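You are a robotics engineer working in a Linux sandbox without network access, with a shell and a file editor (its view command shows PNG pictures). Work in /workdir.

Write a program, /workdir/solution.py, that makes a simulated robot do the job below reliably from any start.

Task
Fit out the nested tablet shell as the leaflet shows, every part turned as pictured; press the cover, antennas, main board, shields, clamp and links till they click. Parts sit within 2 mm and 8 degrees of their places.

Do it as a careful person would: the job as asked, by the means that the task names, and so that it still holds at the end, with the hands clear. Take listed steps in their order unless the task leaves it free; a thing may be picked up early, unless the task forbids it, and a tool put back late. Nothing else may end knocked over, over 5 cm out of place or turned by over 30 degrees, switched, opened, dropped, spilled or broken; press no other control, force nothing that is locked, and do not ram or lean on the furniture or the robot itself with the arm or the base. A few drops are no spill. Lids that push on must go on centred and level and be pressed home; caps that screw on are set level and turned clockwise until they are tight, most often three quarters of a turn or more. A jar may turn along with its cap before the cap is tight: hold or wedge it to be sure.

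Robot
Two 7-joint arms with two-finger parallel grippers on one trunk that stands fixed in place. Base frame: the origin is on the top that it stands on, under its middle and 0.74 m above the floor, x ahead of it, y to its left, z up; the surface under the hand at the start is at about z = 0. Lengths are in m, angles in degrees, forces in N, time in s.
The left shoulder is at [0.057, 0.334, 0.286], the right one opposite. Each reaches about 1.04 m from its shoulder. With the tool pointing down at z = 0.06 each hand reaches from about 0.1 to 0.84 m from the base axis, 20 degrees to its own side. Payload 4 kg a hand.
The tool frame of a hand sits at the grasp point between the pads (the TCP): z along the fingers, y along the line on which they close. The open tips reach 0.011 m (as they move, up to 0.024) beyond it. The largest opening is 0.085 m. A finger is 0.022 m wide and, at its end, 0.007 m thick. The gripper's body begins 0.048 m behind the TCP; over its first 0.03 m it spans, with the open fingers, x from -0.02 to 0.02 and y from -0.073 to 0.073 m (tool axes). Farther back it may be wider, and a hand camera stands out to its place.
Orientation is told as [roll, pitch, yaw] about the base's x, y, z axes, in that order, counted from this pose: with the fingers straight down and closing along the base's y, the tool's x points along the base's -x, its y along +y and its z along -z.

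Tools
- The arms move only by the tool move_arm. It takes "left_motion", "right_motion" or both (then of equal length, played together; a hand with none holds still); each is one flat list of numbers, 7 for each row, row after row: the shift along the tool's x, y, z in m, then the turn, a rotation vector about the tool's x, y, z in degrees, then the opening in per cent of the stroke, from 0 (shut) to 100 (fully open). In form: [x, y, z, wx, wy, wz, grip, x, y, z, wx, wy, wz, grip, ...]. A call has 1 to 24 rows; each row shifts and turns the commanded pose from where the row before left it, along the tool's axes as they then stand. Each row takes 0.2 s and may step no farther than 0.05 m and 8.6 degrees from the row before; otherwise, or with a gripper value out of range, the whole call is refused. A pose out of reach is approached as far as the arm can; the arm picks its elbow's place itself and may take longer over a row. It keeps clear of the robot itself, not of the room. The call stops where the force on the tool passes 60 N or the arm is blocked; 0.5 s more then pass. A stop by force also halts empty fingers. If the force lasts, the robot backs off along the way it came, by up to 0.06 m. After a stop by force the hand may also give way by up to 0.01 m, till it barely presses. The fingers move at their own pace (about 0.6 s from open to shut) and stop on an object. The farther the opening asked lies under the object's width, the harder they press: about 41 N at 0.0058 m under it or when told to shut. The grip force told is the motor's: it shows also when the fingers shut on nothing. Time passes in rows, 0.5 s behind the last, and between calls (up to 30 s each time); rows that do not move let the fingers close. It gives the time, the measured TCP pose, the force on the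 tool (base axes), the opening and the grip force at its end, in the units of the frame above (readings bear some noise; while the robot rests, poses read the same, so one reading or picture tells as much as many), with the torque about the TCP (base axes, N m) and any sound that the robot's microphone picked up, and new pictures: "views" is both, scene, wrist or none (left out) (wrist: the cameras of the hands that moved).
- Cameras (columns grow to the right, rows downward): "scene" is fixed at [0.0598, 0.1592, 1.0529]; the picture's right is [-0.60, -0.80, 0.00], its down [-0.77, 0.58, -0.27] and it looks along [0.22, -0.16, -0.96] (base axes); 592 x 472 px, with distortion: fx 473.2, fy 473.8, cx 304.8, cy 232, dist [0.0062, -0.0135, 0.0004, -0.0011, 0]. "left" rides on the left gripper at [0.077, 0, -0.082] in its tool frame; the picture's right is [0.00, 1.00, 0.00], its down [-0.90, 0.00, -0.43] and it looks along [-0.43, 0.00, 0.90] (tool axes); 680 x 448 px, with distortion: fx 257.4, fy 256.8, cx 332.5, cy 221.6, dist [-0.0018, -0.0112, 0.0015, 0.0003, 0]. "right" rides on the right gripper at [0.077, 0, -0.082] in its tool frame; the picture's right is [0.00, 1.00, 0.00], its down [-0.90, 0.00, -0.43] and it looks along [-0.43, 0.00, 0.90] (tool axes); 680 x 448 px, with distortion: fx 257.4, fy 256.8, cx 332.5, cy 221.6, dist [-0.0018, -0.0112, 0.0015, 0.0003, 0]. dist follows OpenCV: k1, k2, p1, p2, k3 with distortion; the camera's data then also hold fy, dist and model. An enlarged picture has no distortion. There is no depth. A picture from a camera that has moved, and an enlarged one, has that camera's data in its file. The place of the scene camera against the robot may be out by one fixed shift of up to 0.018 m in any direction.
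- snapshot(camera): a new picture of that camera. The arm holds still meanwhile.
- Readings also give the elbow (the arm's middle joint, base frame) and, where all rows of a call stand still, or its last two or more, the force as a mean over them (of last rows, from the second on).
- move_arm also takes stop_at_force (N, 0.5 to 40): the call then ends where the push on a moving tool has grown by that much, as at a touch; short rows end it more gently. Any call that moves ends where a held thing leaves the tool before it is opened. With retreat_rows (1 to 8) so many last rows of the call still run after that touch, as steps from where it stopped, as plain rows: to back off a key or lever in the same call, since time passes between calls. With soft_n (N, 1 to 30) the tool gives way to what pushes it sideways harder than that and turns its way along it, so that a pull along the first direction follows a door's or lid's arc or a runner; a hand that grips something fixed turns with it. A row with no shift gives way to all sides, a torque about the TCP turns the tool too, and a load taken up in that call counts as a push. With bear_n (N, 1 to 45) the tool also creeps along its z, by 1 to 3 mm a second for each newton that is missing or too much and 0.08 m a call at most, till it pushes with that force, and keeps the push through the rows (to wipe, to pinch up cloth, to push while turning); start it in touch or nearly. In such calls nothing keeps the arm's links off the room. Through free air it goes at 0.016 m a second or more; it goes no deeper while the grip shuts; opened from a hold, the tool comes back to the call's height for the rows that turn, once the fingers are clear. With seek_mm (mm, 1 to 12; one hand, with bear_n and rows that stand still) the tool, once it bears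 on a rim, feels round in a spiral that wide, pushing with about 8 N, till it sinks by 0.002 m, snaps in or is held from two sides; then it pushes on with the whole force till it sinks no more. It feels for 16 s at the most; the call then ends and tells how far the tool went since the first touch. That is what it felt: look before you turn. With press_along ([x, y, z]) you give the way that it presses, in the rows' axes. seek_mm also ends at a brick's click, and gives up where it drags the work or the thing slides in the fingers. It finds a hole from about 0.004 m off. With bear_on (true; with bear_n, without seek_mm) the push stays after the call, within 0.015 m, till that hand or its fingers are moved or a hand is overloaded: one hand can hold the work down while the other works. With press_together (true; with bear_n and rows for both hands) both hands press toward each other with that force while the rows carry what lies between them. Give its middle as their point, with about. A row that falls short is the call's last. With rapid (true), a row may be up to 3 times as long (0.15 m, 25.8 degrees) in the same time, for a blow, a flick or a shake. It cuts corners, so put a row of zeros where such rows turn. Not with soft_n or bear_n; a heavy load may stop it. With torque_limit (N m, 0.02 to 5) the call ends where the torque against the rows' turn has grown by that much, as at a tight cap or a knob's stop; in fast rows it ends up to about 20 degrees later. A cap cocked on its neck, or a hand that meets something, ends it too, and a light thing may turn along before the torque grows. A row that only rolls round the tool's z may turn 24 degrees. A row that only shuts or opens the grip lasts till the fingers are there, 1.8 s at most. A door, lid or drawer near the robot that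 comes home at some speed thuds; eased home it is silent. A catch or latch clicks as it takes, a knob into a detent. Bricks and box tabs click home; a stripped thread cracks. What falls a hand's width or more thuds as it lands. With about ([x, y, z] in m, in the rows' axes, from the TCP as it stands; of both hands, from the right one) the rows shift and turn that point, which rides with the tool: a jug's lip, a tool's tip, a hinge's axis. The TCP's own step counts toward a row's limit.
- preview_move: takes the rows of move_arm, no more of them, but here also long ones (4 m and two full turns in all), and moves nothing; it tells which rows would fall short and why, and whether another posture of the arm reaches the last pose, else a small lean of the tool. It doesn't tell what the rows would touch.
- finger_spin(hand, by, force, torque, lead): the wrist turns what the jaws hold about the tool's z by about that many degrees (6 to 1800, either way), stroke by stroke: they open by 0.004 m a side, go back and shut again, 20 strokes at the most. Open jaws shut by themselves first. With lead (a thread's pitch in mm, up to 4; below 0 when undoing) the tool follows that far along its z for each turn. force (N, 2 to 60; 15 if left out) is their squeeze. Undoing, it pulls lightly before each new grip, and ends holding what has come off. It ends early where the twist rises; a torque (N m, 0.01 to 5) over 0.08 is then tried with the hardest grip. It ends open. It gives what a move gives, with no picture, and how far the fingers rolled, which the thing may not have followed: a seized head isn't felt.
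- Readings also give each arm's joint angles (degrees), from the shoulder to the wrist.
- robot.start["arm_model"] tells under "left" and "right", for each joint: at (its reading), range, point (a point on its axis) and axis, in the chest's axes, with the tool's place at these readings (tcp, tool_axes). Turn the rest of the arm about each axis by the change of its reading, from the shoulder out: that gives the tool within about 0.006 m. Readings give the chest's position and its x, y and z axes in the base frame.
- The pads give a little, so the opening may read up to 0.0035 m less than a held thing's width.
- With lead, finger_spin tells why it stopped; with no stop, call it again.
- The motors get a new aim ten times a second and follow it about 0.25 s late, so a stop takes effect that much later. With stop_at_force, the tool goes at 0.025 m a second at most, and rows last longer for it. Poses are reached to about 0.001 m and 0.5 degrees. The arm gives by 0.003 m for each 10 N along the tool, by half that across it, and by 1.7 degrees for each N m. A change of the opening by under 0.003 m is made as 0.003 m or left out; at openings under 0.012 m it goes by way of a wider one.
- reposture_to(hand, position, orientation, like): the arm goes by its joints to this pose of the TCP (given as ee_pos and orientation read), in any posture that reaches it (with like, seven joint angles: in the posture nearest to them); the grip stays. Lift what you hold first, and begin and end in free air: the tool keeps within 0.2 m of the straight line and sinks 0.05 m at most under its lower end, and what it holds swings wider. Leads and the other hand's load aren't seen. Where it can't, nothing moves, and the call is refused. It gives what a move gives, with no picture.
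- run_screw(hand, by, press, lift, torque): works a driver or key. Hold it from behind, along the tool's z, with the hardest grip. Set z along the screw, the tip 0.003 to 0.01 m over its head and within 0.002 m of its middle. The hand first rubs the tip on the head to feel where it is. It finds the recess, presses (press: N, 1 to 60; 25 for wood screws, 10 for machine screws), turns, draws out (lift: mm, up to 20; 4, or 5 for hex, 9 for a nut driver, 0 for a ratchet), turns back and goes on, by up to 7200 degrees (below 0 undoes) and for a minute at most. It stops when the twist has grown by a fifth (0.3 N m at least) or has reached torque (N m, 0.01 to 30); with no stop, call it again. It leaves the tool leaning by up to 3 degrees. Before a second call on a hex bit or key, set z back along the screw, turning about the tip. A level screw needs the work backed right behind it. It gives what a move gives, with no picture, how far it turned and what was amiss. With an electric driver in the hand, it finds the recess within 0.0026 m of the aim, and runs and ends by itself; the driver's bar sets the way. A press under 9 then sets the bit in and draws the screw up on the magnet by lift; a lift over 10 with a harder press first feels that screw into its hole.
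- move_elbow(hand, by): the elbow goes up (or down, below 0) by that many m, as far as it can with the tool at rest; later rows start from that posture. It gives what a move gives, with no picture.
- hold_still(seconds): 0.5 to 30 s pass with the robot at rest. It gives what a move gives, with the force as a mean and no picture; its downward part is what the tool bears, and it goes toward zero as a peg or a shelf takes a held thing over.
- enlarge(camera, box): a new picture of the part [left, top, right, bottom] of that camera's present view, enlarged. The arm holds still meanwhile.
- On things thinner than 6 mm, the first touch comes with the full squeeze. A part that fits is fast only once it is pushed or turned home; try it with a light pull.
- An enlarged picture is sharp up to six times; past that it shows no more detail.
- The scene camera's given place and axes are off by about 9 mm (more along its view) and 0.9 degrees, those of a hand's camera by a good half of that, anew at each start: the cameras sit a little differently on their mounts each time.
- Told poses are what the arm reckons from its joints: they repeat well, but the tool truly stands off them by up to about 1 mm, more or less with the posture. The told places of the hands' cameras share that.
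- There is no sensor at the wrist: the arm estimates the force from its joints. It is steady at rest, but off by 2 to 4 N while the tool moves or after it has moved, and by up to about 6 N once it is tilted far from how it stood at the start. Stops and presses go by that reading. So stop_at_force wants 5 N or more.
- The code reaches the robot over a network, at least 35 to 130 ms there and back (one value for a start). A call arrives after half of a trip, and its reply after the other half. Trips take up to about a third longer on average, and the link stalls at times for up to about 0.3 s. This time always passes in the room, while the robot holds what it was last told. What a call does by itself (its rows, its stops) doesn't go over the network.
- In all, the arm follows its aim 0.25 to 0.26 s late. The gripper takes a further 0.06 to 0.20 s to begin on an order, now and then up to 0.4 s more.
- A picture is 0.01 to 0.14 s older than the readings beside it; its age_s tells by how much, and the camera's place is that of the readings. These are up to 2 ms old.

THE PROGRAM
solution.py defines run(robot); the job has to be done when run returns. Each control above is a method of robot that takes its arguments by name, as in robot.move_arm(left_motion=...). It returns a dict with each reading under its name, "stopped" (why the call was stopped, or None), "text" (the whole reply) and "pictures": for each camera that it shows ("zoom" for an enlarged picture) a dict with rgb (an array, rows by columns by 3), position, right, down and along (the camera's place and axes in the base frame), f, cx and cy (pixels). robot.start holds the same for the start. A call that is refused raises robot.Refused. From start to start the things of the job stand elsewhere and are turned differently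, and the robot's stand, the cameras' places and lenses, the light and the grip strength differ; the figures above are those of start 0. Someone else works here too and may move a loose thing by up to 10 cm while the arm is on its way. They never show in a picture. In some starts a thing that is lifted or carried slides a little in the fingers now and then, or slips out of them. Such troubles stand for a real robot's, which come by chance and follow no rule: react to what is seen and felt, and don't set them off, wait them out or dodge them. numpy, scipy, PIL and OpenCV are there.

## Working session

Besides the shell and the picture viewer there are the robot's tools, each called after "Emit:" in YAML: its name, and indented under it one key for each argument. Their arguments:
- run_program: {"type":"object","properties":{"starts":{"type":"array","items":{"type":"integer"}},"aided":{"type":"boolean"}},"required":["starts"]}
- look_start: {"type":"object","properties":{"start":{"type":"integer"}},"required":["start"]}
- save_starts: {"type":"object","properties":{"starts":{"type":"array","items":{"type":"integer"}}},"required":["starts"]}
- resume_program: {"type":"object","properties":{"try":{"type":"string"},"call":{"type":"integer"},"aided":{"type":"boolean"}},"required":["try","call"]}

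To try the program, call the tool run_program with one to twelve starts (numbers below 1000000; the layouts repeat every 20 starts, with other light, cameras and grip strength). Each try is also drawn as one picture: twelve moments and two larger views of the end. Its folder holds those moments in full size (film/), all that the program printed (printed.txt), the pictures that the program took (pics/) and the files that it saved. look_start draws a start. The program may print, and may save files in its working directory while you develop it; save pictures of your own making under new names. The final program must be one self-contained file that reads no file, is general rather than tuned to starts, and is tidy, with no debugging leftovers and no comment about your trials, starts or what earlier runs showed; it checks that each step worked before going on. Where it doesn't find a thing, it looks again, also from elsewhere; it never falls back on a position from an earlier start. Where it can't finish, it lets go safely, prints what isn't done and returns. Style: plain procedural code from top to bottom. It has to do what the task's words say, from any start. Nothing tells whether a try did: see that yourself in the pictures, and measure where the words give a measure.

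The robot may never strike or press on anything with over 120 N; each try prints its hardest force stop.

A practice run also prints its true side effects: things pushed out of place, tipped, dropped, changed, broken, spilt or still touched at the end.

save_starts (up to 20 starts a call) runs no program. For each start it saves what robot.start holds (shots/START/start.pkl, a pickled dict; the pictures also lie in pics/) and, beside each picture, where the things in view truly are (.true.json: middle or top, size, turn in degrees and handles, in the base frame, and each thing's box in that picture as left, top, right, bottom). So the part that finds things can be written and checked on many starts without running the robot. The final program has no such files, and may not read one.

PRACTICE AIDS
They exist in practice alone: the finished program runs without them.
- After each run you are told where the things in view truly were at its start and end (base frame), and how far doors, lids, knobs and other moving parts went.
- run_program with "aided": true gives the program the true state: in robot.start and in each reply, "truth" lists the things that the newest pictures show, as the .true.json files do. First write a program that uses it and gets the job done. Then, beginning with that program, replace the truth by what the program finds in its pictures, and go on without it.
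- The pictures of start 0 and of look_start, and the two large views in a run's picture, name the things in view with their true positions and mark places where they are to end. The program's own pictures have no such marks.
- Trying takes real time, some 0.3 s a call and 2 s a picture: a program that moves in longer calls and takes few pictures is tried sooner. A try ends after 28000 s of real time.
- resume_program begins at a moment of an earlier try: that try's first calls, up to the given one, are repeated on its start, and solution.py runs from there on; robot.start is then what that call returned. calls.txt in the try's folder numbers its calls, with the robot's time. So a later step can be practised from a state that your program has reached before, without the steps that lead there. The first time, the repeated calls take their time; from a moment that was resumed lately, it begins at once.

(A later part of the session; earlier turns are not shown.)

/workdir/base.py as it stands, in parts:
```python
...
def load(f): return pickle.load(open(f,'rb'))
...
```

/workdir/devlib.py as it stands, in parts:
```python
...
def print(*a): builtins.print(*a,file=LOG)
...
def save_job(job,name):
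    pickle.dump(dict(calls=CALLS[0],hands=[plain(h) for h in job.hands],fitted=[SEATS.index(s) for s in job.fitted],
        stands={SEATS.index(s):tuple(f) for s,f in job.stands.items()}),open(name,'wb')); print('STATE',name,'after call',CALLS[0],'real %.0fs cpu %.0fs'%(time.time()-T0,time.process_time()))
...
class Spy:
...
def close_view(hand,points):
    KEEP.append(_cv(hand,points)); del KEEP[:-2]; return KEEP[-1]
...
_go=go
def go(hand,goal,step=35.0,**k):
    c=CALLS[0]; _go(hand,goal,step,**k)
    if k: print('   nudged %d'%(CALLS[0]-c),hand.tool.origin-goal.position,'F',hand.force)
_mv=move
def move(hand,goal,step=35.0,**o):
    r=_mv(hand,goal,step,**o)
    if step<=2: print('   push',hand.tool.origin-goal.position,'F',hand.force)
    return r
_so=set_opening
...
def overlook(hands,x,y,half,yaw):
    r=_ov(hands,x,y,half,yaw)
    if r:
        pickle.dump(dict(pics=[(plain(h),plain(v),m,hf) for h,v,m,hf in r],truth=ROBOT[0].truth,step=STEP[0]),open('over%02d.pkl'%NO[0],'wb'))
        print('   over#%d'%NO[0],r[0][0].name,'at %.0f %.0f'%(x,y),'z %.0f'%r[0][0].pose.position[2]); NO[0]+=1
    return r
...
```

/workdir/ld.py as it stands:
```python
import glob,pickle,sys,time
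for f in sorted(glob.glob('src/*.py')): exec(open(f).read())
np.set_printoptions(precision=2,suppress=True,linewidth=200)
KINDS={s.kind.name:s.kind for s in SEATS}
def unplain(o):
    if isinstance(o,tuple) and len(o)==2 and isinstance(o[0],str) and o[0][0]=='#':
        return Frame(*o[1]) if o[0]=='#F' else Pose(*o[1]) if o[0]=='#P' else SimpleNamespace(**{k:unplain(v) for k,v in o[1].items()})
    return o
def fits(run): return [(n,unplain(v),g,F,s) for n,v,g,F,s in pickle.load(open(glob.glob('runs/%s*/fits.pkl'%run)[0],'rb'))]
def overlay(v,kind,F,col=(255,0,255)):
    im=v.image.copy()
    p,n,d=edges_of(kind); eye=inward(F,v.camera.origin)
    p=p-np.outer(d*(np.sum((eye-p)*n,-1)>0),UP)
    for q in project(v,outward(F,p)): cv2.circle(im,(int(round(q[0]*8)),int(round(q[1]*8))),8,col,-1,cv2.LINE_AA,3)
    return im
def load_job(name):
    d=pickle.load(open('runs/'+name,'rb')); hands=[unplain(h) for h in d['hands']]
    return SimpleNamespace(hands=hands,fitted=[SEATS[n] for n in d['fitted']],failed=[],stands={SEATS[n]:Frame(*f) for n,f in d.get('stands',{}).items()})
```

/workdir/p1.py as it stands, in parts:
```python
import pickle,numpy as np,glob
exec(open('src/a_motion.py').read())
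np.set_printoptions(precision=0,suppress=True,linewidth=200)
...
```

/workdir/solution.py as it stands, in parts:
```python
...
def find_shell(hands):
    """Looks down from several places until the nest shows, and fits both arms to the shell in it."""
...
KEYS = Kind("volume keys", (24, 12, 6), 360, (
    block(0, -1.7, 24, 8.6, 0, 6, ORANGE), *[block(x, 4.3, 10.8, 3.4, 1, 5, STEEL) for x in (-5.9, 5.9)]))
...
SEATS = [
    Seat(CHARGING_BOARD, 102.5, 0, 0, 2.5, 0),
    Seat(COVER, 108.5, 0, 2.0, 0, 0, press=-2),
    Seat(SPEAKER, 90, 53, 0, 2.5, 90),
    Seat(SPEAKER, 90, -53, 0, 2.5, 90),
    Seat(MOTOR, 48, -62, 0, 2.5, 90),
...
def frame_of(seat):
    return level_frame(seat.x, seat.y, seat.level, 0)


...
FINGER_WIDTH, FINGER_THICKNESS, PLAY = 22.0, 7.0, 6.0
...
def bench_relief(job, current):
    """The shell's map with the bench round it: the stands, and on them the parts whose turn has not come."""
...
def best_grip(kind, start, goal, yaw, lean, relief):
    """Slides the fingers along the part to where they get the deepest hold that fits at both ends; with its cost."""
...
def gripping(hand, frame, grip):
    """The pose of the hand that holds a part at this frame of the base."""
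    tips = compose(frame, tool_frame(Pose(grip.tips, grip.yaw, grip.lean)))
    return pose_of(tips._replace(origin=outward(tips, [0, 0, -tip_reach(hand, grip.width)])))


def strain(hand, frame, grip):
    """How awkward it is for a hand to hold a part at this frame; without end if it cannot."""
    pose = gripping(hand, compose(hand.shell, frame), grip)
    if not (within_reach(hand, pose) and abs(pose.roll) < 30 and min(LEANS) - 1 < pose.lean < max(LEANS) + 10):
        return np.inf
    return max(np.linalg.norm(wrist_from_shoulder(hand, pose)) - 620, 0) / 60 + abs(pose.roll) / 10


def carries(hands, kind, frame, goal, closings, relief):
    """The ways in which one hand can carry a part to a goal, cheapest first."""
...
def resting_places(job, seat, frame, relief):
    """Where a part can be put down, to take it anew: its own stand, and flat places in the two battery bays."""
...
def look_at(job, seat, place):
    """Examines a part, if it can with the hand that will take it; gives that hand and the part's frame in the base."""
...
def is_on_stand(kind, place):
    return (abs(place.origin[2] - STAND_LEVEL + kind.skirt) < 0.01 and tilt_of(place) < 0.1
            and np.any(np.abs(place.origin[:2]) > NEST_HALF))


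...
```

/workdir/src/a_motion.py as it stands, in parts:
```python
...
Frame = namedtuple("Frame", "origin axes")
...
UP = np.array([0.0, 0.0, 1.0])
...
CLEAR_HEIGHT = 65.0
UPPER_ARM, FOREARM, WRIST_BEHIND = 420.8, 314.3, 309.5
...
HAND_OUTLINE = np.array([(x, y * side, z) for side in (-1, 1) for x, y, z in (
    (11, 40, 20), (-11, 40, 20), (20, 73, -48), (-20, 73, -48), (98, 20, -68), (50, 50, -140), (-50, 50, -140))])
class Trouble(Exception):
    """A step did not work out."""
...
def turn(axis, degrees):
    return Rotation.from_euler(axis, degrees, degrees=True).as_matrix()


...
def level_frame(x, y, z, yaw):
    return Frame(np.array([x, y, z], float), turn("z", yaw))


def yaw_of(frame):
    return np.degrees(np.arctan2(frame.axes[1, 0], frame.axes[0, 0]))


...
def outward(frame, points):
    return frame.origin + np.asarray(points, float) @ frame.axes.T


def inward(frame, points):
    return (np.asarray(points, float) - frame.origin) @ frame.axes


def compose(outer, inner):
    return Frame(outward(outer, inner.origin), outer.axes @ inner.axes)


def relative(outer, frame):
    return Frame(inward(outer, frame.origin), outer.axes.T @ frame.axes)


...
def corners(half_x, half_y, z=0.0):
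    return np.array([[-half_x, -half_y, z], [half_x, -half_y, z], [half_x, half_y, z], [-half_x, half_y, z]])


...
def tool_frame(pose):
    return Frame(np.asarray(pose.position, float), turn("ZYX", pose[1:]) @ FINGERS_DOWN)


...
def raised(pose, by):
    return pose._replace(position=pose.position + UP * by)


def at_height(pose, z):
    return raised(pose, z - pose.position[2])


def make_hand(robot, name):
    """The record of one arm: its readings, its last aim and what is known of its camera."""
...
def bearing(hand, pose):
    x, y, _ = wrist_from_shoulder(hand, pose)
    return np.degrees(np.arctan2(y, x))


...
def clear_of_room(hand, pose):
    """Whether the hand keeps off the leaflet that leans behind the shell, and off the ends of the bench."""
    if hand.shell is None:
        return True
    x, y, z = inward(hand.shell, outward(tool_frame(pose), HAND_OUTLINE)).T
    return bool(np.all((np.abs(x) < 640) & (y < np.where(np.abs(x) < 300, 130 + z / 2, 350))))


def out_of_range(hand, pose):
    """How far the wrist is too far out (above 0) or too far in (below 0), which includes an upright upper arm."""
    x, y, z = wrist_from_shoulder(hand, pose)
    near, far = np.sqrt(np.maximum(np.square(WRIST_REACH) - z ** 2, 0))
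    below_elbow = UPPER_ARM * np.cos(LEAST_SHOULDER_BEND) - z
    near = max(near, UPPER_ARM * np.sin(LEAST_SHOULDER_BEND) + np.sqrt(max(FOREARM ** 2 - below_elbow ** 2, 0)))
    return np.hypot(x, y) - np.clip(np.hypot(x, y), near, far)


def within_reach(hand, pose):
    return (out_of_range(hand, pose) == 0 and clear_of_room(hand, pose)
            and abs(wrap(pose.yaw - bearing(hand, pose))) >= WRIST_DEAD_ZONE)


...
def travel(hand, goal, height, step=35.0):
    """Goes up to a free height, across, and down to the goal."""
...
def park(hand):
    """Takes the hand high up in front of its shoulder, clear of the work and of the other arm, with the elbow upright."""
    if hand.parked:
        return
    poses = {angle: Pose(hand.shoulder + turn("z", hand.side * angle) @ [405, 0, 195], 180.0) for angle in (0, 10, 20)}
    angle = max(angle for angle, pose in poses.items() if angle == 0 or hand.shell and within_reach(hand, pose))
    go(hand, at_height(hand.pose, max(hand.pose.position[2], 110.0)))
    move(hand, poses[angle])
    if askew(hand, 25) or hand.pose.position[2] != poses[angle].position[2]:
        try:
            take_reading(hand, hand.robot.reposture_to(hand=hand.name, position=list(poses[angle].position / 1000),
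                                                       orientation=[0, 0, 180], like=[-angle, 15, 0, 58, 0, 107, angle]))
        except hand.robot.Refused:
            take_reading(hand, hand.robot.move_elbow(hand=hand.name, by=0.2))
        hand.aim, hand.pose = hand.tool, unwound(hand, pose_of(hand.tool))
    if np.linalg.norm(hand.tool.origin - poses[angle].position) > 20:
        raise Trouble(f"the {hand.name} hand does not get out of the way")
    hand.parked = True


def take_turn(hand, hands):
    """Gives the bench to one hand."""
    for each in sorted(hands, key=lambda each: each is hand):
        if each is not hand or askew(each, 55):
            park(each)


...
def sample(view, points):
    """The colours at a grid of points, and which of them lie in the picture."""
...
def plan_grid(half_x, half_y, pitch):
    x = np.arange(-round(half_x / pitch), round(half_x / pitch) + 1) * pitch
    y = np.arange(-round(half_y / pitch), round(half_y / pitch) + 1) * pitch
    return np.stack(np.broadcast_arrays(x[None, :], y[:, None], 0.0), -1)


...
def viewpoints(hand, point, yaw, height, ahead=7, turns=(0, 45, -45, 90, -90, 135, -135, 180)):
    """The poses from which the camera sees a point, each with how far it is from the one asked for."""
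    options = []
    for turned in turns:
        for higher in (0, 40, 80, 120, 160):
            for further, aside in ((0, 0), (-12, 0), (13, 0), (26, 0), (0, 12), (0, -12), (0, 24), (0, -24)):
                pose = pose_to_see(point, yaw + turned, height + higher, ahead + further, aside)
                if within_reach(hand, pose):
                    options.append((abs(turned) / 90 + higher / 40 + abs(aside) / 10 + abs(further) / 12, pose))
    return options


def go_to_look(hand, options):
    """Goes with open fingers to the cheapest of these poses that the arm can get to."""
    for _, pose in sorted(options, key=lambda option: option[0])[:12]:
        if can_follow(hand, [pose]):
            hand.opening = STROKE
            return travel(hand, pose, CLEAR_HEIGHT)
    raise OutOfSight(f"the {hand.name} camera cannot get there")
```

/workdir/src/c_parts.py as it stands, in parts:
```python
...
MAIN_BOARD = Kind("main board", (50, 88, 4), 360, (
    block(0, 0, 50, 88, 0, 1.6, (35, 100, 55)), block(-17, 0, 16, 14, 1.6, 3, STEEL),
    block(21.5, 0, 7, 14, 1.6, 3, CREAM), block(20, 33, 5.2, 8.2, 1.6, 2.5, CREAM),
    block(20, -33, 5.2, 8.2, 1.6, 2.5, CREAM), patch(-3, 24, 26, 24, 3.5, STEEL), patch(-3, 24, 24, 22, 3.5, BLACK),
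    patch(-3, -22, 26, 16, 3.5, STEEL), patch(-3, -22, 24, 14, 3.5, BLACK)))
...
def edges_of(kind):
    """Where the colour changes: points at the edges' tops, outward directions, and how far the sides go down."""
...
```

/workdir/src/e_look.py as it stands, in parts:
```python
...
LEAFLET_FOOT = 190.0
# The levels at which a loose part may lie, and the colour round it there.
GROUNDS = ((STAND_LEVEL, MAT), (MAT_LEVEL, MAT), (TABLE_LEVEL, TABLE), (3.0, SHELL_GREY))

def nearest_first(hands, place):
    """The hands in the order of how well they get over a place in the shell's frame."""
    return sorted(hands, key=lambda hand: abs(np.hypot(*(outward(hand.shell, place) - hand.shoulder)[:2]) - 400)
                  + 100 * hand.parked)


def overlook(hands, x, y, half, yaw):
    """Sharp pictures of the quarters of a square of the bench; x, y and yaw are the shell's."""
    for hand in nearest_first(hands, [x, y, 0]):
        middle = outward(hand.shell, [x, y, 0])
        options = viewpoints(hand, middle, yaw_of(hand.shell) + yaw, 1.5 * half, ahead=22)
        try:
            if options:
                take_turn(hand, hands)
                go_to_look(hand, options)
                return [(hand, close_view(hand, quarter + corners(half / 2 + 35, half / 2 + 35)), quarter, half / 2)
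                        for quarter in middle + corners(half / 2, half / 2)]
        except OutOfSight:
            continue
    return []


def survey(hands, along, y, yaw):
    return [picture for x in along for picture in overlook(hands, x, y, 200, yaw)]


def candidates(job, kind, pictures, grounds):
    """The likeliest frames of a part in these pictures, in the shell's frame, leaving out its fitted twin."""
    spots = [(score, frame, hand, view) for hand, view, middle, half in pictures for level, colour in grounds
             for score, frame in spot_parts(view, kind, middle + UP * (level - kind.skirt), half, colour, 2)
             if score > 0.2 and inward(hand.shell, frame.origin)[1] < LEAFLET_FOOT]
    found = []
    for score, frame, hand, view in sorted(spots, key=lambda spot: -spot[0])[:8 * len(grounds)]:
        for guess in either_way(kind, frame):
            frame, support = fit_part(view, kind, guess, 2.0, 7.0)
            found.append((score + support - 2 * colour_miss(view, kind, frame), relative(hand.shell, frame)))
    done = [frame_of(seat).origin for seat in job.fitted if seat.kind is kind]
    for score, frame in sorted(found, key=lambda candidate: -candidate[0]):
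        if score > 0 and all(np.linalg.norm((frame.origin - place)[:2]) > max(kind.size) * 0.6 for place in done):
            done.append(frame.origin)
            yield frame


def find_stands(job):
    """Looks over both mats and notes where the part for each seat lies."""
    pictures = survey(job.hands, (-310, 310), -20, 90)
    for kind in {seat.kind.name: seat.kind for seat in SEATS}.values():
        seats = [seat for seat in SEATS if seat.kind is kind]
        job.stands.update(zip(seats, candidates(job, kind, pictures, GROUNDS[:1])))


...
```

```bash
cd /workdir && python3 - <<'E'
import re
p='src/a_motion.py'; s=open(p).read()
s=s.replace('''def out_of_range(hand, pose):''','''def clear_of_other_arm(hand, pose):
    """Whether the wrist keeps off the other arm, which leans forward when it is parked, and the hand off its foot."""
    tool, foot = tool_frame(pose), hand.shoulder[:2] * [1, -1]
    return (np.linalg.norm(outward(tool, [0, 0, -WRIST_BEHIND])[:2] - foot - [35, 0]) > 128
            and np.linalg.norm(outward(tool, HAND_OUTLINE)[:, :2] - foot, axis=1).min() > 80)


def out_of_range(hand, pose):''')
s=s.replace('''    return (out_of_range(hand, pose) == 0 and clear_of_room(hand, pose)
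''','''    return (out_of_range(hand, pose) == 0 and clear_of_room(hand, pose) and clear_of_other_arm(hand, pose)
''')
s=s.replace('''    go(hand, at_height(hand.pose, max(hand.pose.position[2], 110.0)))
    move(hand, poses[angle])''','''    move(hand, at_height(hand.pose, max(hand.pose.position[2], 110.0)))
    move(hand, poses[angle])''')
s=s.replace('''                if within_reach(hand, pose):
                    options.append((abs(turned) / 90 + higher / 40 + abs(aside) / 10 + abs(further) / 12, pose))
''','''                if within_reach(hand, pose):
                    across = max(-hand.side * bearing(hand, pose) - 65, 0)
                    options.append((abs(turned) / 90 + higher / 40 + abs(aside) / 10 + abs(further) / 12 + across / 10, pose))
''')
open(p,'w').write(s)

p='src/e_look.py'; s=open(p).read()
a=s.index('def nearest_first'); b=s.index('def candidates')
s=s[:a]+'''def overlook(hands, x, y, half, yaw):
    """A sharp picture, from as straight above as a hand gets, of a square of the bench; x, y and yaw are the shell's."""
    choices = [(hand, viewpoints(hand, outward(hand.shell, [x, y, 0]), yaw_of(hand.shell) + yaw, 1.9 * half, ahead=12))
               for hand in hands]
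    choices = [(min(cost for cost, _ in options) + hand.parked, hand, options) for hand, options in choices if options]
    for _, hand, options in sorted(choices, key=lambda choice: choice[0]):
        try:
            take_turn(hand, hands)
            go_to_look(hand, options)
        except OutOfSight:
            continue
        square = [x, y, 0] + corners(half + 35, half + 35)
        return [(hand, close_view(hand, outward(hand.shell, square)), outward(hand.shell, [x, y, 0]), half)]
    return []


def survey(hands, places, yaw):
    return [picture for x, y in places for picture in overlook(hands, x, y, 100, yaw)]


'''+s[b:]
s=s.replace('''    pictures = survey(job.hands, (-310, 310), -20, 90)''','''    pictures = survey(job.hands, MAT_SQUARES, 0)''')
s=s.replace('''# The levels at which''','''MAT_SQUARES = [(side * x, y) for side in (-1, 1) for x, y in ((225, -110), (400, -110), (400, 70), (225, 70))]
# The levels at which''')
open(p,'w').write(s)
E
cat > exp/close.py <<'E'
def run(robot):
  robot=Spy(robot)
  try:
    hands=[make_hand(robot,n) for n in ('left','right')]
    job=SimpleNamespace(hands=hands,stands={},fitted=[],failed=[])
    find_shell(hands); save_job(job,'pre.pkl')
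    pics=survey(hands,MAT_SQUARES[4:]+MAT_SQUARES[:4],0)
    for n in (17,13,12):
        kind=SEATS[n].kind
        for place in islice(candidates(job,kind,pics[-4:],GROUNDS[:1]),2 if n==17 else 1):
          try:
            seat=SEATS[n]
            hand,frame=look_at(job,seat,place)
            place=relative(hand.shell,frame)
            if not is_on_stand(kind,place): print('not on stand',kind.name); continue
            relief=bench_relief(job,seat)
            cs=[c for c in carries([hand],kind,place,frame_of(seat),[seat.closing],relief)]
            if not cs: continue
            c=cs[0]; frame=compose(hand.shell,c.start); out=[]; first=True
            for method in 'BA':
              for lean in (0,5,-5,10):
                g=best_grip(kind,c.start,c.goal,c.grip.yaw,lean,relief)[1]
                if not within_reach(hand,gripping(hand,frame,g)): continue
                for off in (0.7,-0.7,0.0):
                    pose=gripping(hand,frame,g._replace(tips=g.tips+turn('z',g.yaw)@[0,off,-0.5]))
                    hand.opening=g.width+PLAY
                    if first: travel(hand,raised(pose,12),CLEAR_HEIGHT); first=False
                    _go(hand,raised(pose,5),step=4); _mv(hand,pose,step=2)
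                    if method=='A': _so(hand,g.width-5)
                    else: _so(hand,g.width+1.5); g1=hand.gap-g.width; _so(hand,g.width-2)
                    ok=hand.squeeze>5 and abs(hand.gap-g.width)<1
                    out.append('%s%d:%.0f'%(method,lean,hand.squeeze)+('/%.1f'%g1 if method=='B' and off==0 else '') if ok else 'FAIL %s%d off %.1f gap %.1f'%(method,lean,off,hand.gap-g.width))
                    _so(hand,g.width+PLAY)
                    if not ok: raise Trouble('x')
          except Trouble as e: print('TROUBLE',e)
          print('RESULT',kind.name,' '.join(out)); out=[]
          for h in hands:
              if not h.parked: _mv(h,at_height(h.pose,80),step=8)
  except Exception: print('CRASH',traceback.format_exc())
E
cat src/*.py devlib.py exp/close.py > solution.py; python3 -c "import ast;ast.parse(open('solution.py').read())"
cat > p3.py <<'E'
from ld import *
job=load_job('031_start21/j06.pkl'); seat=SEATS[6]
print({SEATS.index(s):f.origin[:2].round().tolist() for s,f in job.stands.items()})
fr=job.stands[seat]; relief=bench_relief(job,seat)
for pl in resting_places(job,seat,fr,relief):
    print(pl.origin,yaw_of(pl),len(carries(job.hands,KEYS,pl,frame_of(seat),[90],relief)),len(carries(job.hands,KEYS,fr,pl,[0,90],relief)))
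for yaw in (0,90,180,270):
    for lean in (0,-15,15,-30):
        c,g=best_grip(KEYS,fr,level_frame(19,31,0,0),yaw,lean,relief); print(yaw,lean,'%.1f'%c,g.tips,[round(strain(h,fr,g),1) for h in job.hands])
E
python3 p3.py
```

```text
{0: [402.0, 97.0], 1: [319.0, -29.0], 2: [265.0, -7.0], 3: [208.0, 10.0], 4: [222.0, -43.0], 5: [284.0, -64.0], 6: [372.0, -44.0], 8: [-264.0, -79.0], 9: [-318.0, -37.0], 11: [-271.0, 59.0], 12: [-350.0, 79.0], 13: [-418.0, 71.0], 14: [375.0, -46.0], 15: [254.0, 65.0], 16: [371.0, 25.0], 17: [-347.0, 16.0], 18: [-418.0, 8.0]}
[19. 31.  0.] 0.0 12 7
[19. 31.  0.] 45.00000000000001 9 8
[19. 31.  0.] 89.99999999999999 12 8
[19. 31.  0.] 135.0 9 6
[19. 31.  0.] 180.0 12 9
[19. 31.  0.] -135.0 9 7
[19. 31.  0.] -90.00000000000001 12 9
[19. 31.  0.] -45.000000000000014 9 6
[ 19. -31.   0.] 0.0 12 9
[ 19. -31.   0.] 45.00000000000001 12 8
[ 19. -31.   0.] 89.99999999999999 12 8
[ 19. -31.   0.] 135.0 9 6
[ 19. -31.   0.] 180.0 12 9
[ 19. -31.   0.] -135.0 9 9
[ 19. -31.   0.] -90.00000000000001 9 9
[ 19. -31.   0.] -45.000000000000014 9 6
0 0 112.8 [0.  0.  6.3] [np.float64(0.4), inf]
0 -15 117.6 [-6.    0.    7.83] [inf, inf]
0 15 116.9 [8.   0.   7.06] [np.float64(1.4), inf]
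0 -30 123.3 [-5.    0.   10.23] [inf, inf]
90 0 0.0 [-0.  -1.7  2. ] [np.float64(0.4), inf]
90 -15 0.1 [0.   3.8  3.47] [inf, inf]
90 15 0.1 [-0.   -7.2   3.47] [np.float64(0.0), inf]
90 -30 0.5 [0.   4.3  5.95] [inf, inf]
180 0 112.8 [ 0.  -0.   6.3] [np.float64(0.4), inf]
180 -15 116.9 [ 8.   -0.    7.06] [np.float64(1.4), np.float64(0.0)]
180 15 117.6 [-6.    0.    7.83] [inf, inf]
180 -30 121.7 [ 2.5  -0.   11.22] [inf, np.float64(0.0)]
270 0 0.0 [-0.  -1.7  2. ] [np.float64(0.4), inf]
270 -15 0.1 [-0.   -7.2   3.47] [np.float64(0.0), inf]
270 15 0.1 [0.   3.8  3.47] [inf, inf]
270 -30 0.5 [-0.   -7.7   5.95] [np.float64(0.0), np.float64(0.0)]
```

Emit:
run_program:
  starts: [61,62,63,64,65,66,70,77]
  aided: true

```text
start 61: the program ran to its end; ended at 558 s after 450 calls; force stops 0; side effects: none; picture: runs/032_start61/film.png
truly, at the start (base frame, m): kitted charging board middle [0.366, -0.322, 0.015], turned 72.0 degrees; vibration motor middle [0.226, -0.143, 0.016], turned -108.0 degrees; headphone jack middle [0.206, -0.203, 0.016], turned 164.0 degrees; volume key block middle [0.227, -0.292, 0.016], turned -22.0 degrees; rear camera middle [0.193, 0.344, 0.016], turned -77.0 degrees; front camera middle [0.182, 0.427, 0.016], turned -91.0 degrees; battery cell middle [0.336, -0.174, 0.015], turned -106.0 degrees; speaker box middle [0.279, -0.128, 0.016], turned -105.0 degrees; battery cell middle [0.296, -0.291, 0.015], turned -110.0 degrees; speaker box middle [0.263, -0.186, 0.016], turned -16.0 degrees; port cover middle [0.241, -0.24, 0.015], turned -111.0 degrees; ribbon clamp middle [0.225, 0.471, 0.016], turned -87.0 degrees; main board middle [0.33, 0.351, 0.015], turned -81.0 degrees; large shield middle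 [0.35, 0.43, 0.012], turned 7.0 degrees; small shield middle [0.342, 0.497, 0.012], turned -86.0 degrees; antenna middle [0.244, 0.336, 0.016], turned -80.0 degrees
truly, at the end (base frame, m): kitted charging board middle [0.366, -0.322, 0.015], turned 72.0 degrees; vibration motor middle [0.226, -0.143, 0.016], turned -108.0 degrees; headphone jack middle [0.206, -0.203, 0.016], turned 164.0 degrees; volume key block middle [0.227, -0.292, 0.016], turned -22.0 degrees; rear camera middle [0.193, 0.344, 0.016], turned -77.0 degrees; front camera middle [0.182, 0.427, 0.016], turned -91.0 degrees; battery cell middle [0.336, -0.174, 0.015], turned -106.0 degrees; speaker box middle [0.279, -0.128, 0.016], turned -105.0 degrees; battery cell middle [0.296, -0.291, 0.015], turned -110.0 degrees; speaker box middle [0.263, -0.186, 0.016], turned -16.0 degrees; port cover middle [0.241, -0.24, 0.015], turned -111.0 degrees; ribbon clamp middle [0.225, 0.471, 0.016], turned -87.0 degrees; main board middle [0.33, 0.351, 0.015], turned -81.0 degrees; large shield middle [0.35, 0.426, 0.013], turned 10.0 degrees; small shield middle [0.342, 0.497, 0.012], turned -87.0 degrees; antenna middle [0.244, 0.336, 0.016], turned -80.0 degrees

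start 62: the program ran to its end; ended at 571 s after 458 calls; force stops 0; side effects: none; picture: runs/032_start62/film.png
truly, at the start (base frame, m): kitted charging board middle [0.389, -0.379, 0.015], turned 95.0 degrees; vibration motor middle [0.191, -0.266, 0.016], turned -85.0 degrees; headphone jack middle [0.195, -0.33, 0.016], turned -173.0 degrees; volume key block middle [0.248, -0.404, 0.016], turned 1.0 degrees; rear camera middle [0.278, 0.333, 0.016], turned -94.0 degrees; front camera middle [0.293, 0.416, 0.016], turned -108.0 degrees; battery cell middle [0.304, -0.253, 0.015], turned -83.0 degrees; speaker box middle [0.234, -0.233, 0.016], turned -82.0 degrees; battery cell middle [0.312, -0.377, 0.015], turned -87.0 degrees; speaker box middle [0.241, -0.292, 0.016], turned 7.0 degrees; port cover middle [0.242, -0.35, 0.015], turned -88.0 degrees; ribbon clamp middle [0.347, 0.445, 0.016], turned -104.0 degrees; main board middle [0.411, 0.299, 0.015], turned -98.0 degrees; large shield middle [0.454, 0.369, 0.012], turned -10.0 degrees; small shield middle [0.466, 0.436, 0.012], turned -103.0 degrees; antenna middle [0.325, 0.311, 0.016], turned -97.0 degrees
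truly, at the end (base frame, m): kitted charging board middle [0.389, -0.379, 0.015], turned 95.0 degrees; vibration motor middle [0.191, -0.266, 0.016], turned -85.0 degrees; headphone jack middle [0.195, -0.33, 0.016], turned -173.0 degrees; volume key block middle [0.248, -0.404, 0.016], turned 1.0 degrees; rear camera middle [0.278, 0.333, 0.016], turned -94.0 degrees; front camera middle [0.293, 0.416, 0.016], turned -108.0 degrees; battery cell middle [0.304, -0.253, 0.015], turned -83.0 degrees; speaker box middle [0.234, -0.233, 0.016], turned -82.0 degrees; battery cell middle [0.312, -0.377, 0.015], turned -87.0 degrees; speaker box middle [0.241, -0.292, 0.016], turned 7.0 degrees; port cover middle [0.242, -0.35, 0.015], turned -88.0 degrees; ribbon clamp middle [0.347, 0.445, 0.016], turned -104.0 degrees; main board middle [0.411, 0.299, 0.015], turned -98.0 degrees; large shield middle [0.454, 0.369, 0.012], turned -10.0 degrees; small shield middle [0.473, 0.434, 0.011], turned -103.0 degrees; antenna middle [0.325, 0.311, 0.016], turned -97.0 degrees

start 63: the program ran to its end; ended at 624 s after 571 calls; force stops 0; side effects: none; picture: runs/032_start63/film.png
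truly, at the start (base frame, m): kitted charging board middle [0.343, -0.611, 0.015], turned 84.0 degrees; vibration motor middle [0.169, -0.465, 0.016], turned -96.0 degrees; headphone jack middle [0.162, -0.529, 0.016], turned 176.0 degrees; volume key block middle [0.201, -0.611, 0.016], turned -10.0 degrees; rear camera middle [0.103, 0.074, 0.016], turned -102.0 degrees; front camera middle [0.129, 0.154, 0.016], turned -116.0 degrees; battery cell middle [0.283, -0.472, 0.015], turned -94.0 degrees; speaker box middle [0.217, -0.44, 0.016], turned -93.0 degrees; battery cell middle [0.268, -0.595, 0.015], turned -98.0 degrees; speaker box middle [0.214, -0.5, 0.016], turned -4.0 degrees; port cover middle [0.204, -0.557, 0.015], turned -99.0 degrees; ribbon clamp middle [0.186, 0.175, 0.016], turned -112.0 degrees; main board middle [0.23, 0.022, 0.015], turned -106.0 degrees; large shield middle [0.282, 0.085, 0.012], turned -18.0 degrees; small shield middle [0.303, 0.15, 0.012], turned -111.0 degrees; antenna middle [0.146, 0.046, 0.016], turned -105.0 degrees
truly, at the end (base frame, m): kitted charging board middle [0.343, -0.611, 0.015], turned 84.0 degrees; vibration motor middle [0.169, -0.465, 0.016], turned -96.0 degrees; headphone jack middle [0.162, -0.529, 0.016], turned 176.0 degrees; volume key block middle [0.201, -0.611, 0.016], turned -10.0 degrees; rear camera middle [0.103, 0.074, 0.016], turned -102.0 degrees; front camera middle [0.129, 0.154, 0.016], turned -116.0 degrees; battery cell middle [0.283, -0.472, 0.015], turned -94.0 degrees; speaker box middle [0.217, -0.44, 0.016], turned -93.0 degrees; battery cell middle [0.268, -0.595, 0.015], turned -98.0 degrees; speaker box middle [0.214, -0.5, 0.016], turned -4.0 degrees; port cover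 middle [0.204, -0.557, 0.015], turned -99.0 degrees; ribbon clamp middle [0.186, 0.176, 0.016], turned -112.0 degrees; main board middle [0.23, 0.022, 0.015], turned -106.0 degrees; large shield middle [0.282, 0.085, 0.012], turned -18.0 degrees; small shield middle [0.303, 0.15, 0.012], turned -111.0 degrees; antenna middle [0.146, 0.046, 0.016], turned -105.0 degrees

start 64: the program ran to its end; ended at 642 s after 516 calls; force stops 0; side effects: none; picture: runs/032_start64/film.png
truly, at the start (base frame, m): kitted charging board middle [0.421, -0.283, 0.015], turned 89.0 degrees; vibration motor middle [0.235, -0.153, 0.016], turned -91.0 degrees; headphone jack middle [0.233, -0.217, 0.016], turned -179.0 degrees; volume key block middle [0.279, -0.295, 0.016], turned -5.0 degrees; rear camera middle [0.188, 0.399, 0.016], turned -98.0 degrees; front camera middle [0.208, 0.481, 0.016], turned -112.0 degrees; battery cell middle [0.349, -0.15, 0.015], turned -89.0 degrees; speaker box middle [0.281, -0.123, 0.016], turned -88.0 degrees; battery cell middle [0.345, -0.274, 0.015], turned -93.0 degrees; speaker box middle [0.282, -0.183, 0.016], turned 1.0 degrees; port cover middle [0.277, -0.241, 0.015], turned -94.0 degrees; ribbon clamp middle [0.264, 0.506, 0.016], turned -108.0 degrees; main board middle [0.318, 0.356, 0.015], turned -102.0 degrees; large shield middle [0.366, 0.423, 0.012], turned -14.0 degrees; small shield middle [0.382, 0.489, 0.012], turned -107.0 degrees; antenna middle [0.233, 0.373, 0.016], turned -101.0 degrees
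truly, at the end (base frame, m): kitted charging board middle [0.421, -0.283, 0.015], turned 89.0 degrees; vibration motor middle [0.235, -0.153, 0.016], turned -91.0 degrees; headphone jack middle [0.233, -0.217, 0.016], turned -179.0 degrees; volume key block middle [0.279, -0.295, 0.016], turned -5.0 degrees; rear camera middle [0.188, 0.399, 0.016], turned -98.0 degrees; front camera middle [0.208, 0.481, 0.016], turned -112.0 degrees; battery cell middle [0.349, -0.15, 0.015], turned -89.0 degrees; speaker box middle [0.281, -0.123, 0.016], turned -88.0 degrees; battery cell middle [0.345, -0.274, 0.015], turned -93.0 degrees; speaker box middle [0.282, -0.183, 0.016], turned 1.0 degrees; port cover middle [0.277, -0.241, 0.015], turned -94.0 degrees; ribbon clamp middle [0.264, 0.506, 0.016], turned -108.0 degrees; main board middle [0.318, 0.356, 0.015], turned -102.0 degrees; large shield middle [0.366, 0.427, 0.013], turned -11.0 degrees; small shield middle [0.375, 0.491, 0.011], turned -107.0 degrees; antenna middle [0.233, 0.373, 0.016], turned -101.0 degrees

start 65: the program ran to its end; ended at 573 s after 503 calls; force stops 0; side effects: none; picture: runs/032_start65/film.png
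truly, at the start (base frame, m): kitted charging board middle [0.338, -0.37, 0.015], turned 76.0 degrees; volume key block middle [0.197, -0.349, 0.016], turned -18.0 degrees; rear camera middle [0.201, 0.278, 0.016], turned -94.0 degrees; front camera middle [0.215, 0.361, 0.016], turned -108.0 degrees; battery cell middle [0.298, -0.224, 0.015], turned -102.0 degrees; speaker box middle [0.238, -0.182, 0.016], turned -101.0 degrees; battery cell middle [0.266, -0.344, 0.015], turned -106.0 degrees; speaker box middle [0.225, -0.241, 0.016], turned -12.0 degrees; port cover middle [0.208, -0.296, 0.015], turned -107.0 degrees; ribbon clamp middle [0.269, 0.391, 0.016], turned -104.0 degrees; main board middle [0.334, 0.245, 0.015], turned -98.0 degrees; large shield middle [0.377, 0.315, 0.012], turned -10.0 degrees; small shield middle [0.388, 0.382, 0.012], turned -103.0 degrees; antenna middle [0.248, 0.256, 0.016], turned -97.0 degrees; battery link middle [0.315, 0.33, 0.014], turned -96.0 degrees; antenna middle [0.256, 0.318, 0.016], turned -12.0 degrees
truly, at the end (base frame, m): kitted charging board middle [0.338, -0.37, 0.015], turned 76.0 degrees; vibration motor middle [0.186, -0.2, 0.016], turned -104.0 degrees; headphone jack middle [0.17, -0.262, 0.016], turned 168.0 degrees; volume key block middle [0.197, -0.349, 0.016], turned -18.0 degrees; rear camera middle [0.201, 0.278, 0.016], turned -94.0 degrees; front camera middle [0.215, 0.361, 0.016], turned -108.0 degrees; battery cell middle [0.298, -0.224, 0.015], turned -102.0 degrees; speaker box middle [0.238, -0.182, 0.016], turned -101.0 degrees; battery cell middle [0.266, -0.344, 0.015], turned -106.0 degrees; speaker box middle [0.225, -0.241, 0.016], turned -12.0 degrees; port cover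 middle [0.208, -0.296, 0.015], turned -107.0 degrees; ribbon clamp middle [0.269, 0.391, 0.016], turned -104.0 degrees; main board middle [0.334, 0.246, 0.015], turned -98.0 degrees; large shield middle [0.377, 0.308, 0.013], turned -11.0 degrees; small shield middle [0.387, 0.383, 0.012], turned -103.0 degrees; antenna middle [0.248, 0.256, 0.016], turned -97.0 degrees

start 66: the program ran to its end; ended at 516 s after 426 calls; force stops 0; side effects: none; picture: runs/032_start66/film.png
truly, at the start (base frame, m): kitted charging board middle [0.397, -0.349, 0.015], turned 116.0 degrees; headphone jack middle [0.199, -0.375, 0.016], turned -152.0 degrees; volume key block middle [0.276, -0.424, 0.016], turned 22.0 degrees; rear camera middle [0.229, 0.325, 0.016], turned -99.0 degrees; front camera middle [0.25, 0.406, 0.016], turned -113.0 degrees; battery cell middle [0.272, -0.263, 0.015], turned -62.0 degrees; speaker box middle [0.2, -0.27, 0.016], turned -61.0 degrees; battery cell middle [0.325, -0.375, 0.015], turned -66.0 degrees; speaker box middle [0.228, -0.323, 0.016], turned 28.0 degrees; port cover middle [0.25, -0.376, 0.015], turned -67.0 degrees; ribbon clamp middle [0.307, 0.43, 0.016], turned -109.0 degrees; main board middle [0.358, 0.28, 0.015], turned -103.0 degrees; large shield middle [0.407, 0.345, 0.012], turned -15.0 degrees; small shield middle [0.425, 0.411, 0.012], turned -108.0 degrees; antenna middle [0.273, 0.298, 0.016], turned -102.0 degrees; battery link middle [0.347, 0.366, 0.014], turned -101.0 degrees
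truly, at the end (base frame, m): kitted charging board middle [0.397, -0.349, 0.015], turned 116.0 degrees; vibration motor middle [0.172, -0.317, 0.016], turned -64.0 degrees; headphone jack middle [0.199, -0.375, 0.016], turned -152.0 degrees; volume key block middle [0.276, -0.424, 0.016], turned 22.0 degrees; rear camera middle [0.229, 0.325, 0.016], turned -99.0 degrees; front camera middle [0.25, 0.406, 0.016], turned -113.0 degrees; battery cell middle [0.272, -0.263, 0.015], turned -62.0 degrees; speaker box middle [0.2, -0.27, 0.016], turned -61.0 degrees; battery cell middle [0.325, -0.375, 0.015], turned -66.0 degrees; speaker box middle [0.228, -0.323, 0.016], turned 28.0 degrees; port cover middle [0.25, -0.376, 0.015], turned -67.0 degrees; ribbon clamp middle [0.306, 0.43, 0.016], turned -109.0 degrees; main board middle [0.358, 0.28, 0.015], turned -103.0 degrees; large shield middle [0.408, 0.347, 0.012], turned -14.0 degrees; small shield middle [0.432, 0.409, 0.011], turned -108.0 degrees; antenna middle [0.273, 0.298, 0.016], turned -102.0 degrees

start 70: the program ran to its end; ended at 679 s after 582 calls; force stops 0; side effects: none; picture: runs/032_start70/film.png
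truly, at the start (base frame, m): kitted charging board middle [0.364, -0.115, 0.015], turned 116.0 degrees; vibration motor middle [0.139, -0.083, 0.016], turned -64.0 degrees; headphone jack middle [0.166, -0.141, 0.016], turned -152.0 degrees; volume key block middle [0.243, -0.19, 0.016], turned 22.0 degrees; rear camera middle [0.227, 0.442, 0.016], turned -74.0 degrees; front camera middle [0.212, 0.524, 0.016], turned -88.0 degrees; battery cell middle [0.239, -0.029, 0.015], turned -62.0 degrees; speaker box middle [0.167, -0.036, 0.016], turned -61.0 degrees; battery cell middle [0.292, -0.141, 0.015], turned -66.0 degrees; speaker box middle [0.195, -0.088, 0.016], turned 28.0 degrees; port cover middle [0.217, -0.142, 0.015], turned -67.0 degrees; ribbon clamp middle [0.252, 0.57, 0.016], turned -84.0 degrees; main board middle [0.363, 0.457, 0.015], turned -78.0 degrees; large shield middle [0.379, 0.537, 0.012], turned 10.0 degrees; small shield middle [0.367, 0.604, 0.012], turned -83.0 degrees; antenna middle [0.279, 0.437, 0.016], turned -77.0 degrees
truly, at the end (base frame, m): kitted charging board middle [0.364, -0.115, 0.015], turned 116.0 degrees; vibration motor middle [0.139, -0.083, 0.016], turned -64.0 degrees; headphone jack middle [0.166, -0.141, 0.016], turned -152.0 degrees; volume key block middle [0.243, -0.19, 0.016], turned 22.0 degrees; rear camera middle [0.227, 0.442, 0.016], turned -74.0 degrees; front camera middle [0.212, 0.524, 0.016], turned -88.0 degrees; battery cell middle [0.239, -0.029, 0.015], turned -62.0 degrees; speaker box middle [0.167, -0.036, 0.016], turned -61.0 degrees; battery cell middle [0.292, -0.141, 0.015], turned -66.0 degrees; speaker box middle [0.195, -0.088, 0.016], turned 28.0 degrees; port cover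 middle [0.217, -0.142, 0.015], turned -67.0 degrees; ribbon clamp middle [0.252, 0.57, 0.016], turned -84.0 degrees; main board middle [0.363, 0.457, 0.015], turned -78.0 degrees; large shield middle [0.38, 0.537, 0.012], turned 11.0 degrees; small shield middle [0.366, 0.604, 0.012], turned -82.0 degrees; antenna middle [0.279, 0.437, 0.016], turned -77.0 degrees

start 77: the program ran to its end; ended at 567 s after 474 calls; force stops 0; side effects: none; picture: runs/032_start77/film.png
truly, at the start (base frame, m): kitted charging board middle [0.367, -0.315, 0.015], turned 68.0 degrees; vibration motor middle [0.242, -0.125, 0.016], turned -112.0 degrees; headphone jack middle [0.216, -0.183, 0.016], turned 160.0 degrees; volume key block middle [0.23, -0.273, 0.016], turned -26.0 degrees; rear camera middle [0.257, 0.374, 0.016], turned -85.0 degrees; front camera middle [0.259, 0.458, 0.016], turned -99.0 degrees; battery cell middle [0.349, -0.164, 0.015], turned -110.0 degrees; speaker box middle [0.296, -0.114, 0.016], turned -109.0 degrees; battery cell middle [0.3, -0.278, 0.015], turned -114.0 degrees; speaker box middle [0.275, -0.171, 0.016], turned -20.0 degrees; port cover middle [0.249, -0.223, 0.015], turned -115.0 degrees; ribbon clamp middle [0.308, 0.495, 0.016], turned -95.0 degrees; main board middle [0.394, 0.362, 0.015], turned -89.0 degrees; large shield middle [0.426, 0.437, 0.012], turned -1.0 degrees; small shield middle [0.427, 0.505, 0.012], turned -94.0 degrees; antenna middle [0.307, 0.359, 0.016], turned -88.0 degrees
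truly, at the end (base frame, m): kitted charging board middle [0.367, -0.315, 0.015], turned 68.0 degrees; vibration motor middle [0.242, -0.125, 0.016], turned -112.0 degrees; headphone jack middle [0.216, -0.183, 0.016], turned 160.0 degrees; volume key block middle [0.23, -0.273, 0.016], turned -26.0 degrees; rear camera middle [0.257, 0.374, 0.016], turned -85.0 degrees; front camera middle [0.259, 0.458, 0.016], turned -99.0 degrees; battery cell middle [0.349, -0.164, 0.015], turned -110.0 degrees; speaker box middle [0.296, -0.114, 0.016], turned -109.0 degrees; battery cell middle [0.3, -0.278, 0.015], turned -114.0 degrees; speaker box middle [0.275, -0.171, 0.016], turned -20.0 degrees; port cover middle [0.249, -0.223, 0.015], turned -115.0 degrees; ribbon clamp middle [0.308, 0.495, 0.016], turned -95.0 degrees; main board middle [0.394, 0.362, 0.015], turned -89.0 degrees; large shield middle [0.426, 0.437, 0.012], turned -1.0 degrees; small shield middle [0.427, 0.505, 0.012], turned -94.0 degrees; antenna middle [0.307, 0.359, 0.016], turned -88.0 degrees
```

```bash
cd /workdir; for d in runs/032*; do echo "# $d"; grep -h "RESULT\|CRASH\|not on stand\|Error" $d/log.txt | sed 's/RESULT //; s/battery //' | python3 -c "
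import sys,re
for l in sys.stdin:
    w=l.split(); n=len(re.findall(r'[AB]-?\d+:',l)); f=l[l.find('FAIL'):].strip() if 'FAIL' in l else 'all ok'
    print('  ',w[0],n,f,'|',' '.join(re.findall(r'B0:\S+',l)[2:3]),' '.join(re.findall(r'A0:\S+',l)[:1]))
"; grep "over#" $d/log.txt | awk '{printf "%s%s ",substr($2,1,1),$7}'; echo; done
```

```text
# runs/032_start61
   link 12 all ok |  
   link 24 all ok | B0:18/1.3 A0:32
   small 7 FAIL B-5 off -0.7 gap -3.2 | B0:18/1.2 
   large 19 FAIL A-5 off -0.7 gap -6.5 | B0:18/1.3 A0:30
r190 l190 l230 l190 r190 l310 l190 r190 
# runs/032_start62
   link 24 all ok | B0:18/1.2 A0:27
   link 24 all ok | B0:17/1.2 A0:26
   small 19 FAIL A-5 off -0.7 gap -4.1 | B0:19/1.1 A0:27
l190 l190 r190 r190 r190 l310 l190 l190 
# runs/032_start63
   link 24 all ok | B0:17/1.3 A0:20
   link 24 all ok | B0:17/1.3 A0:20
   small 24 all ok | B0:17/1.6 A0:22
   large 24 all ok | B0:17/1.5 A0:22
r190 r190 r190 r190 r190 r190 r190 
# runs/032_start64
   link 18 all ok | B0:19/1.1 A0:24
   link 24 all ok | B0:20/1.1 A0:24
   small 15 FAIL A5 off 0.7 gap -4.9 | B0:19/1.2 A0:25
   large 19 FAIL A-5 off -0.7 gap -3.9 | B0:19/1.2 A0:25
l190 l190 l190 l190 r190 l190 l190 l190 
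# runs/032_start65
   link 24 all ok | B0:19/1.2 A0:24
   link 24 all ok | B0:19/1.2 A0:24
   small 8 FAIL B-5 off 0.0 gap -4.1 | B0:19/1.2 
   large 19 FAIL A-5 off -0.7 gap -4.4 | B0:18/1.1 A0:25
l190 l190 r190 r190 r190 r310 l190 l190 
# runs/032_start66
   link 24 all ok | B0:17/1.3 A0:20
   link 24 all ok | B0:17/1.3 A0:24
   small 3 FAIL B5 off 0.7 gap -1.6 | B0:19/1.1 
   large 6 FAIL A5 off 0.7 gap -3.8 |  
l190 l190 r190 r190 r190 l310 l190 l190 
# runs/032_start70
   link 24 all ok | B0:16/1.3 A0:25
   link 24 all ok | B0:18/1.3 A0:24
   small 24 all ok | B0:18/1.0 A0:23
   large 24 all ok | B0:18/1.2 A0:22
r190 l190 l190 l190 l270 l190 l190 l190 
# runs/032_start77
   link 24 all ok | B0:17/1.2 A0:24
   link 24 all ok | B0:16/1.2 A0:25
   small 24 all ok | B0:17/1.2 A0:23
   large 0 all ok |  
r190 l190 l190 l190 r190 l190 l190 l190 
```

```bash
cd /workdir && python3 - <<'E'
from ld import *
ims=[]
for run in ('031_start40','031_start47'):
    for f in sorted(glob.glob('runs/%s/rec*.pkl'%run)):
        d=pickle.load(open(f,'rb'))
        if d['kind']=='main board' and d['tag']=='exam':
            v=unplain(d['views'][0]); F=Frame(*d['F'])
            g=plan_grid(30,48,0.125); g[...,2]=1.6
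            c,_=sample(v,outward(F,g)); im=np.ascontiguousarray(c[::-1].astype(np.uint8))
            p,n,dd=edges_of(MAIN_BOARD); eye=inward(F,v.camera.origin)
            p=p-np.outer(dd*(np.sum((eye-p)*n,-1)>0),UP); q=eye+(p-eye)*((1.6-eye[2])/(p[:,2]-eye[2]))[:,None]
            for x,y,_ in q: cv2.circle(im,(int((x+30)*8),int((48-y)*8)),1,(255,0,255),-1)
            ims.append(im); print(eye); break
cv2.imwrite('v/mb.png',np.hstack(ims)[...,::-1])
ims=[]
for run in ('032_start61','032_start66'):
    row=[]
    for f in sorted(glob.glob('runs/%s/over0*.pkl'%run)):
        v=unplain(pickle.load(open(f,'rb'))['pics'][0][1]); row.append(cv2.resize(v.image,(350,300),interpolation=cv2.INTER_AREA)); print(v.image.shape,end='')
    ims+= [np.hstack(row[:4]),np.hstack(row[4:8])]
cv2.imwrite('v/sv.jpg',np.vstack(ims)[...,::-1])
E
```

```text
[ -2.93  20.11 172.7 ]
[  2.77  27.2  172.34]
(449, 680, 3)(449, 680, 3)(449, 680, 3)(449, 680, 3)(449, 680, 3)(449, 680, 3)(449, 680, 3)(449, 680, 3)(449, 680, 3)(449, 680, 3)(449, 680, 3)(449, 680, 3)(449, 680, 3)(449, 680, 3)(449, 680, 3)(449, 680, 3)
```

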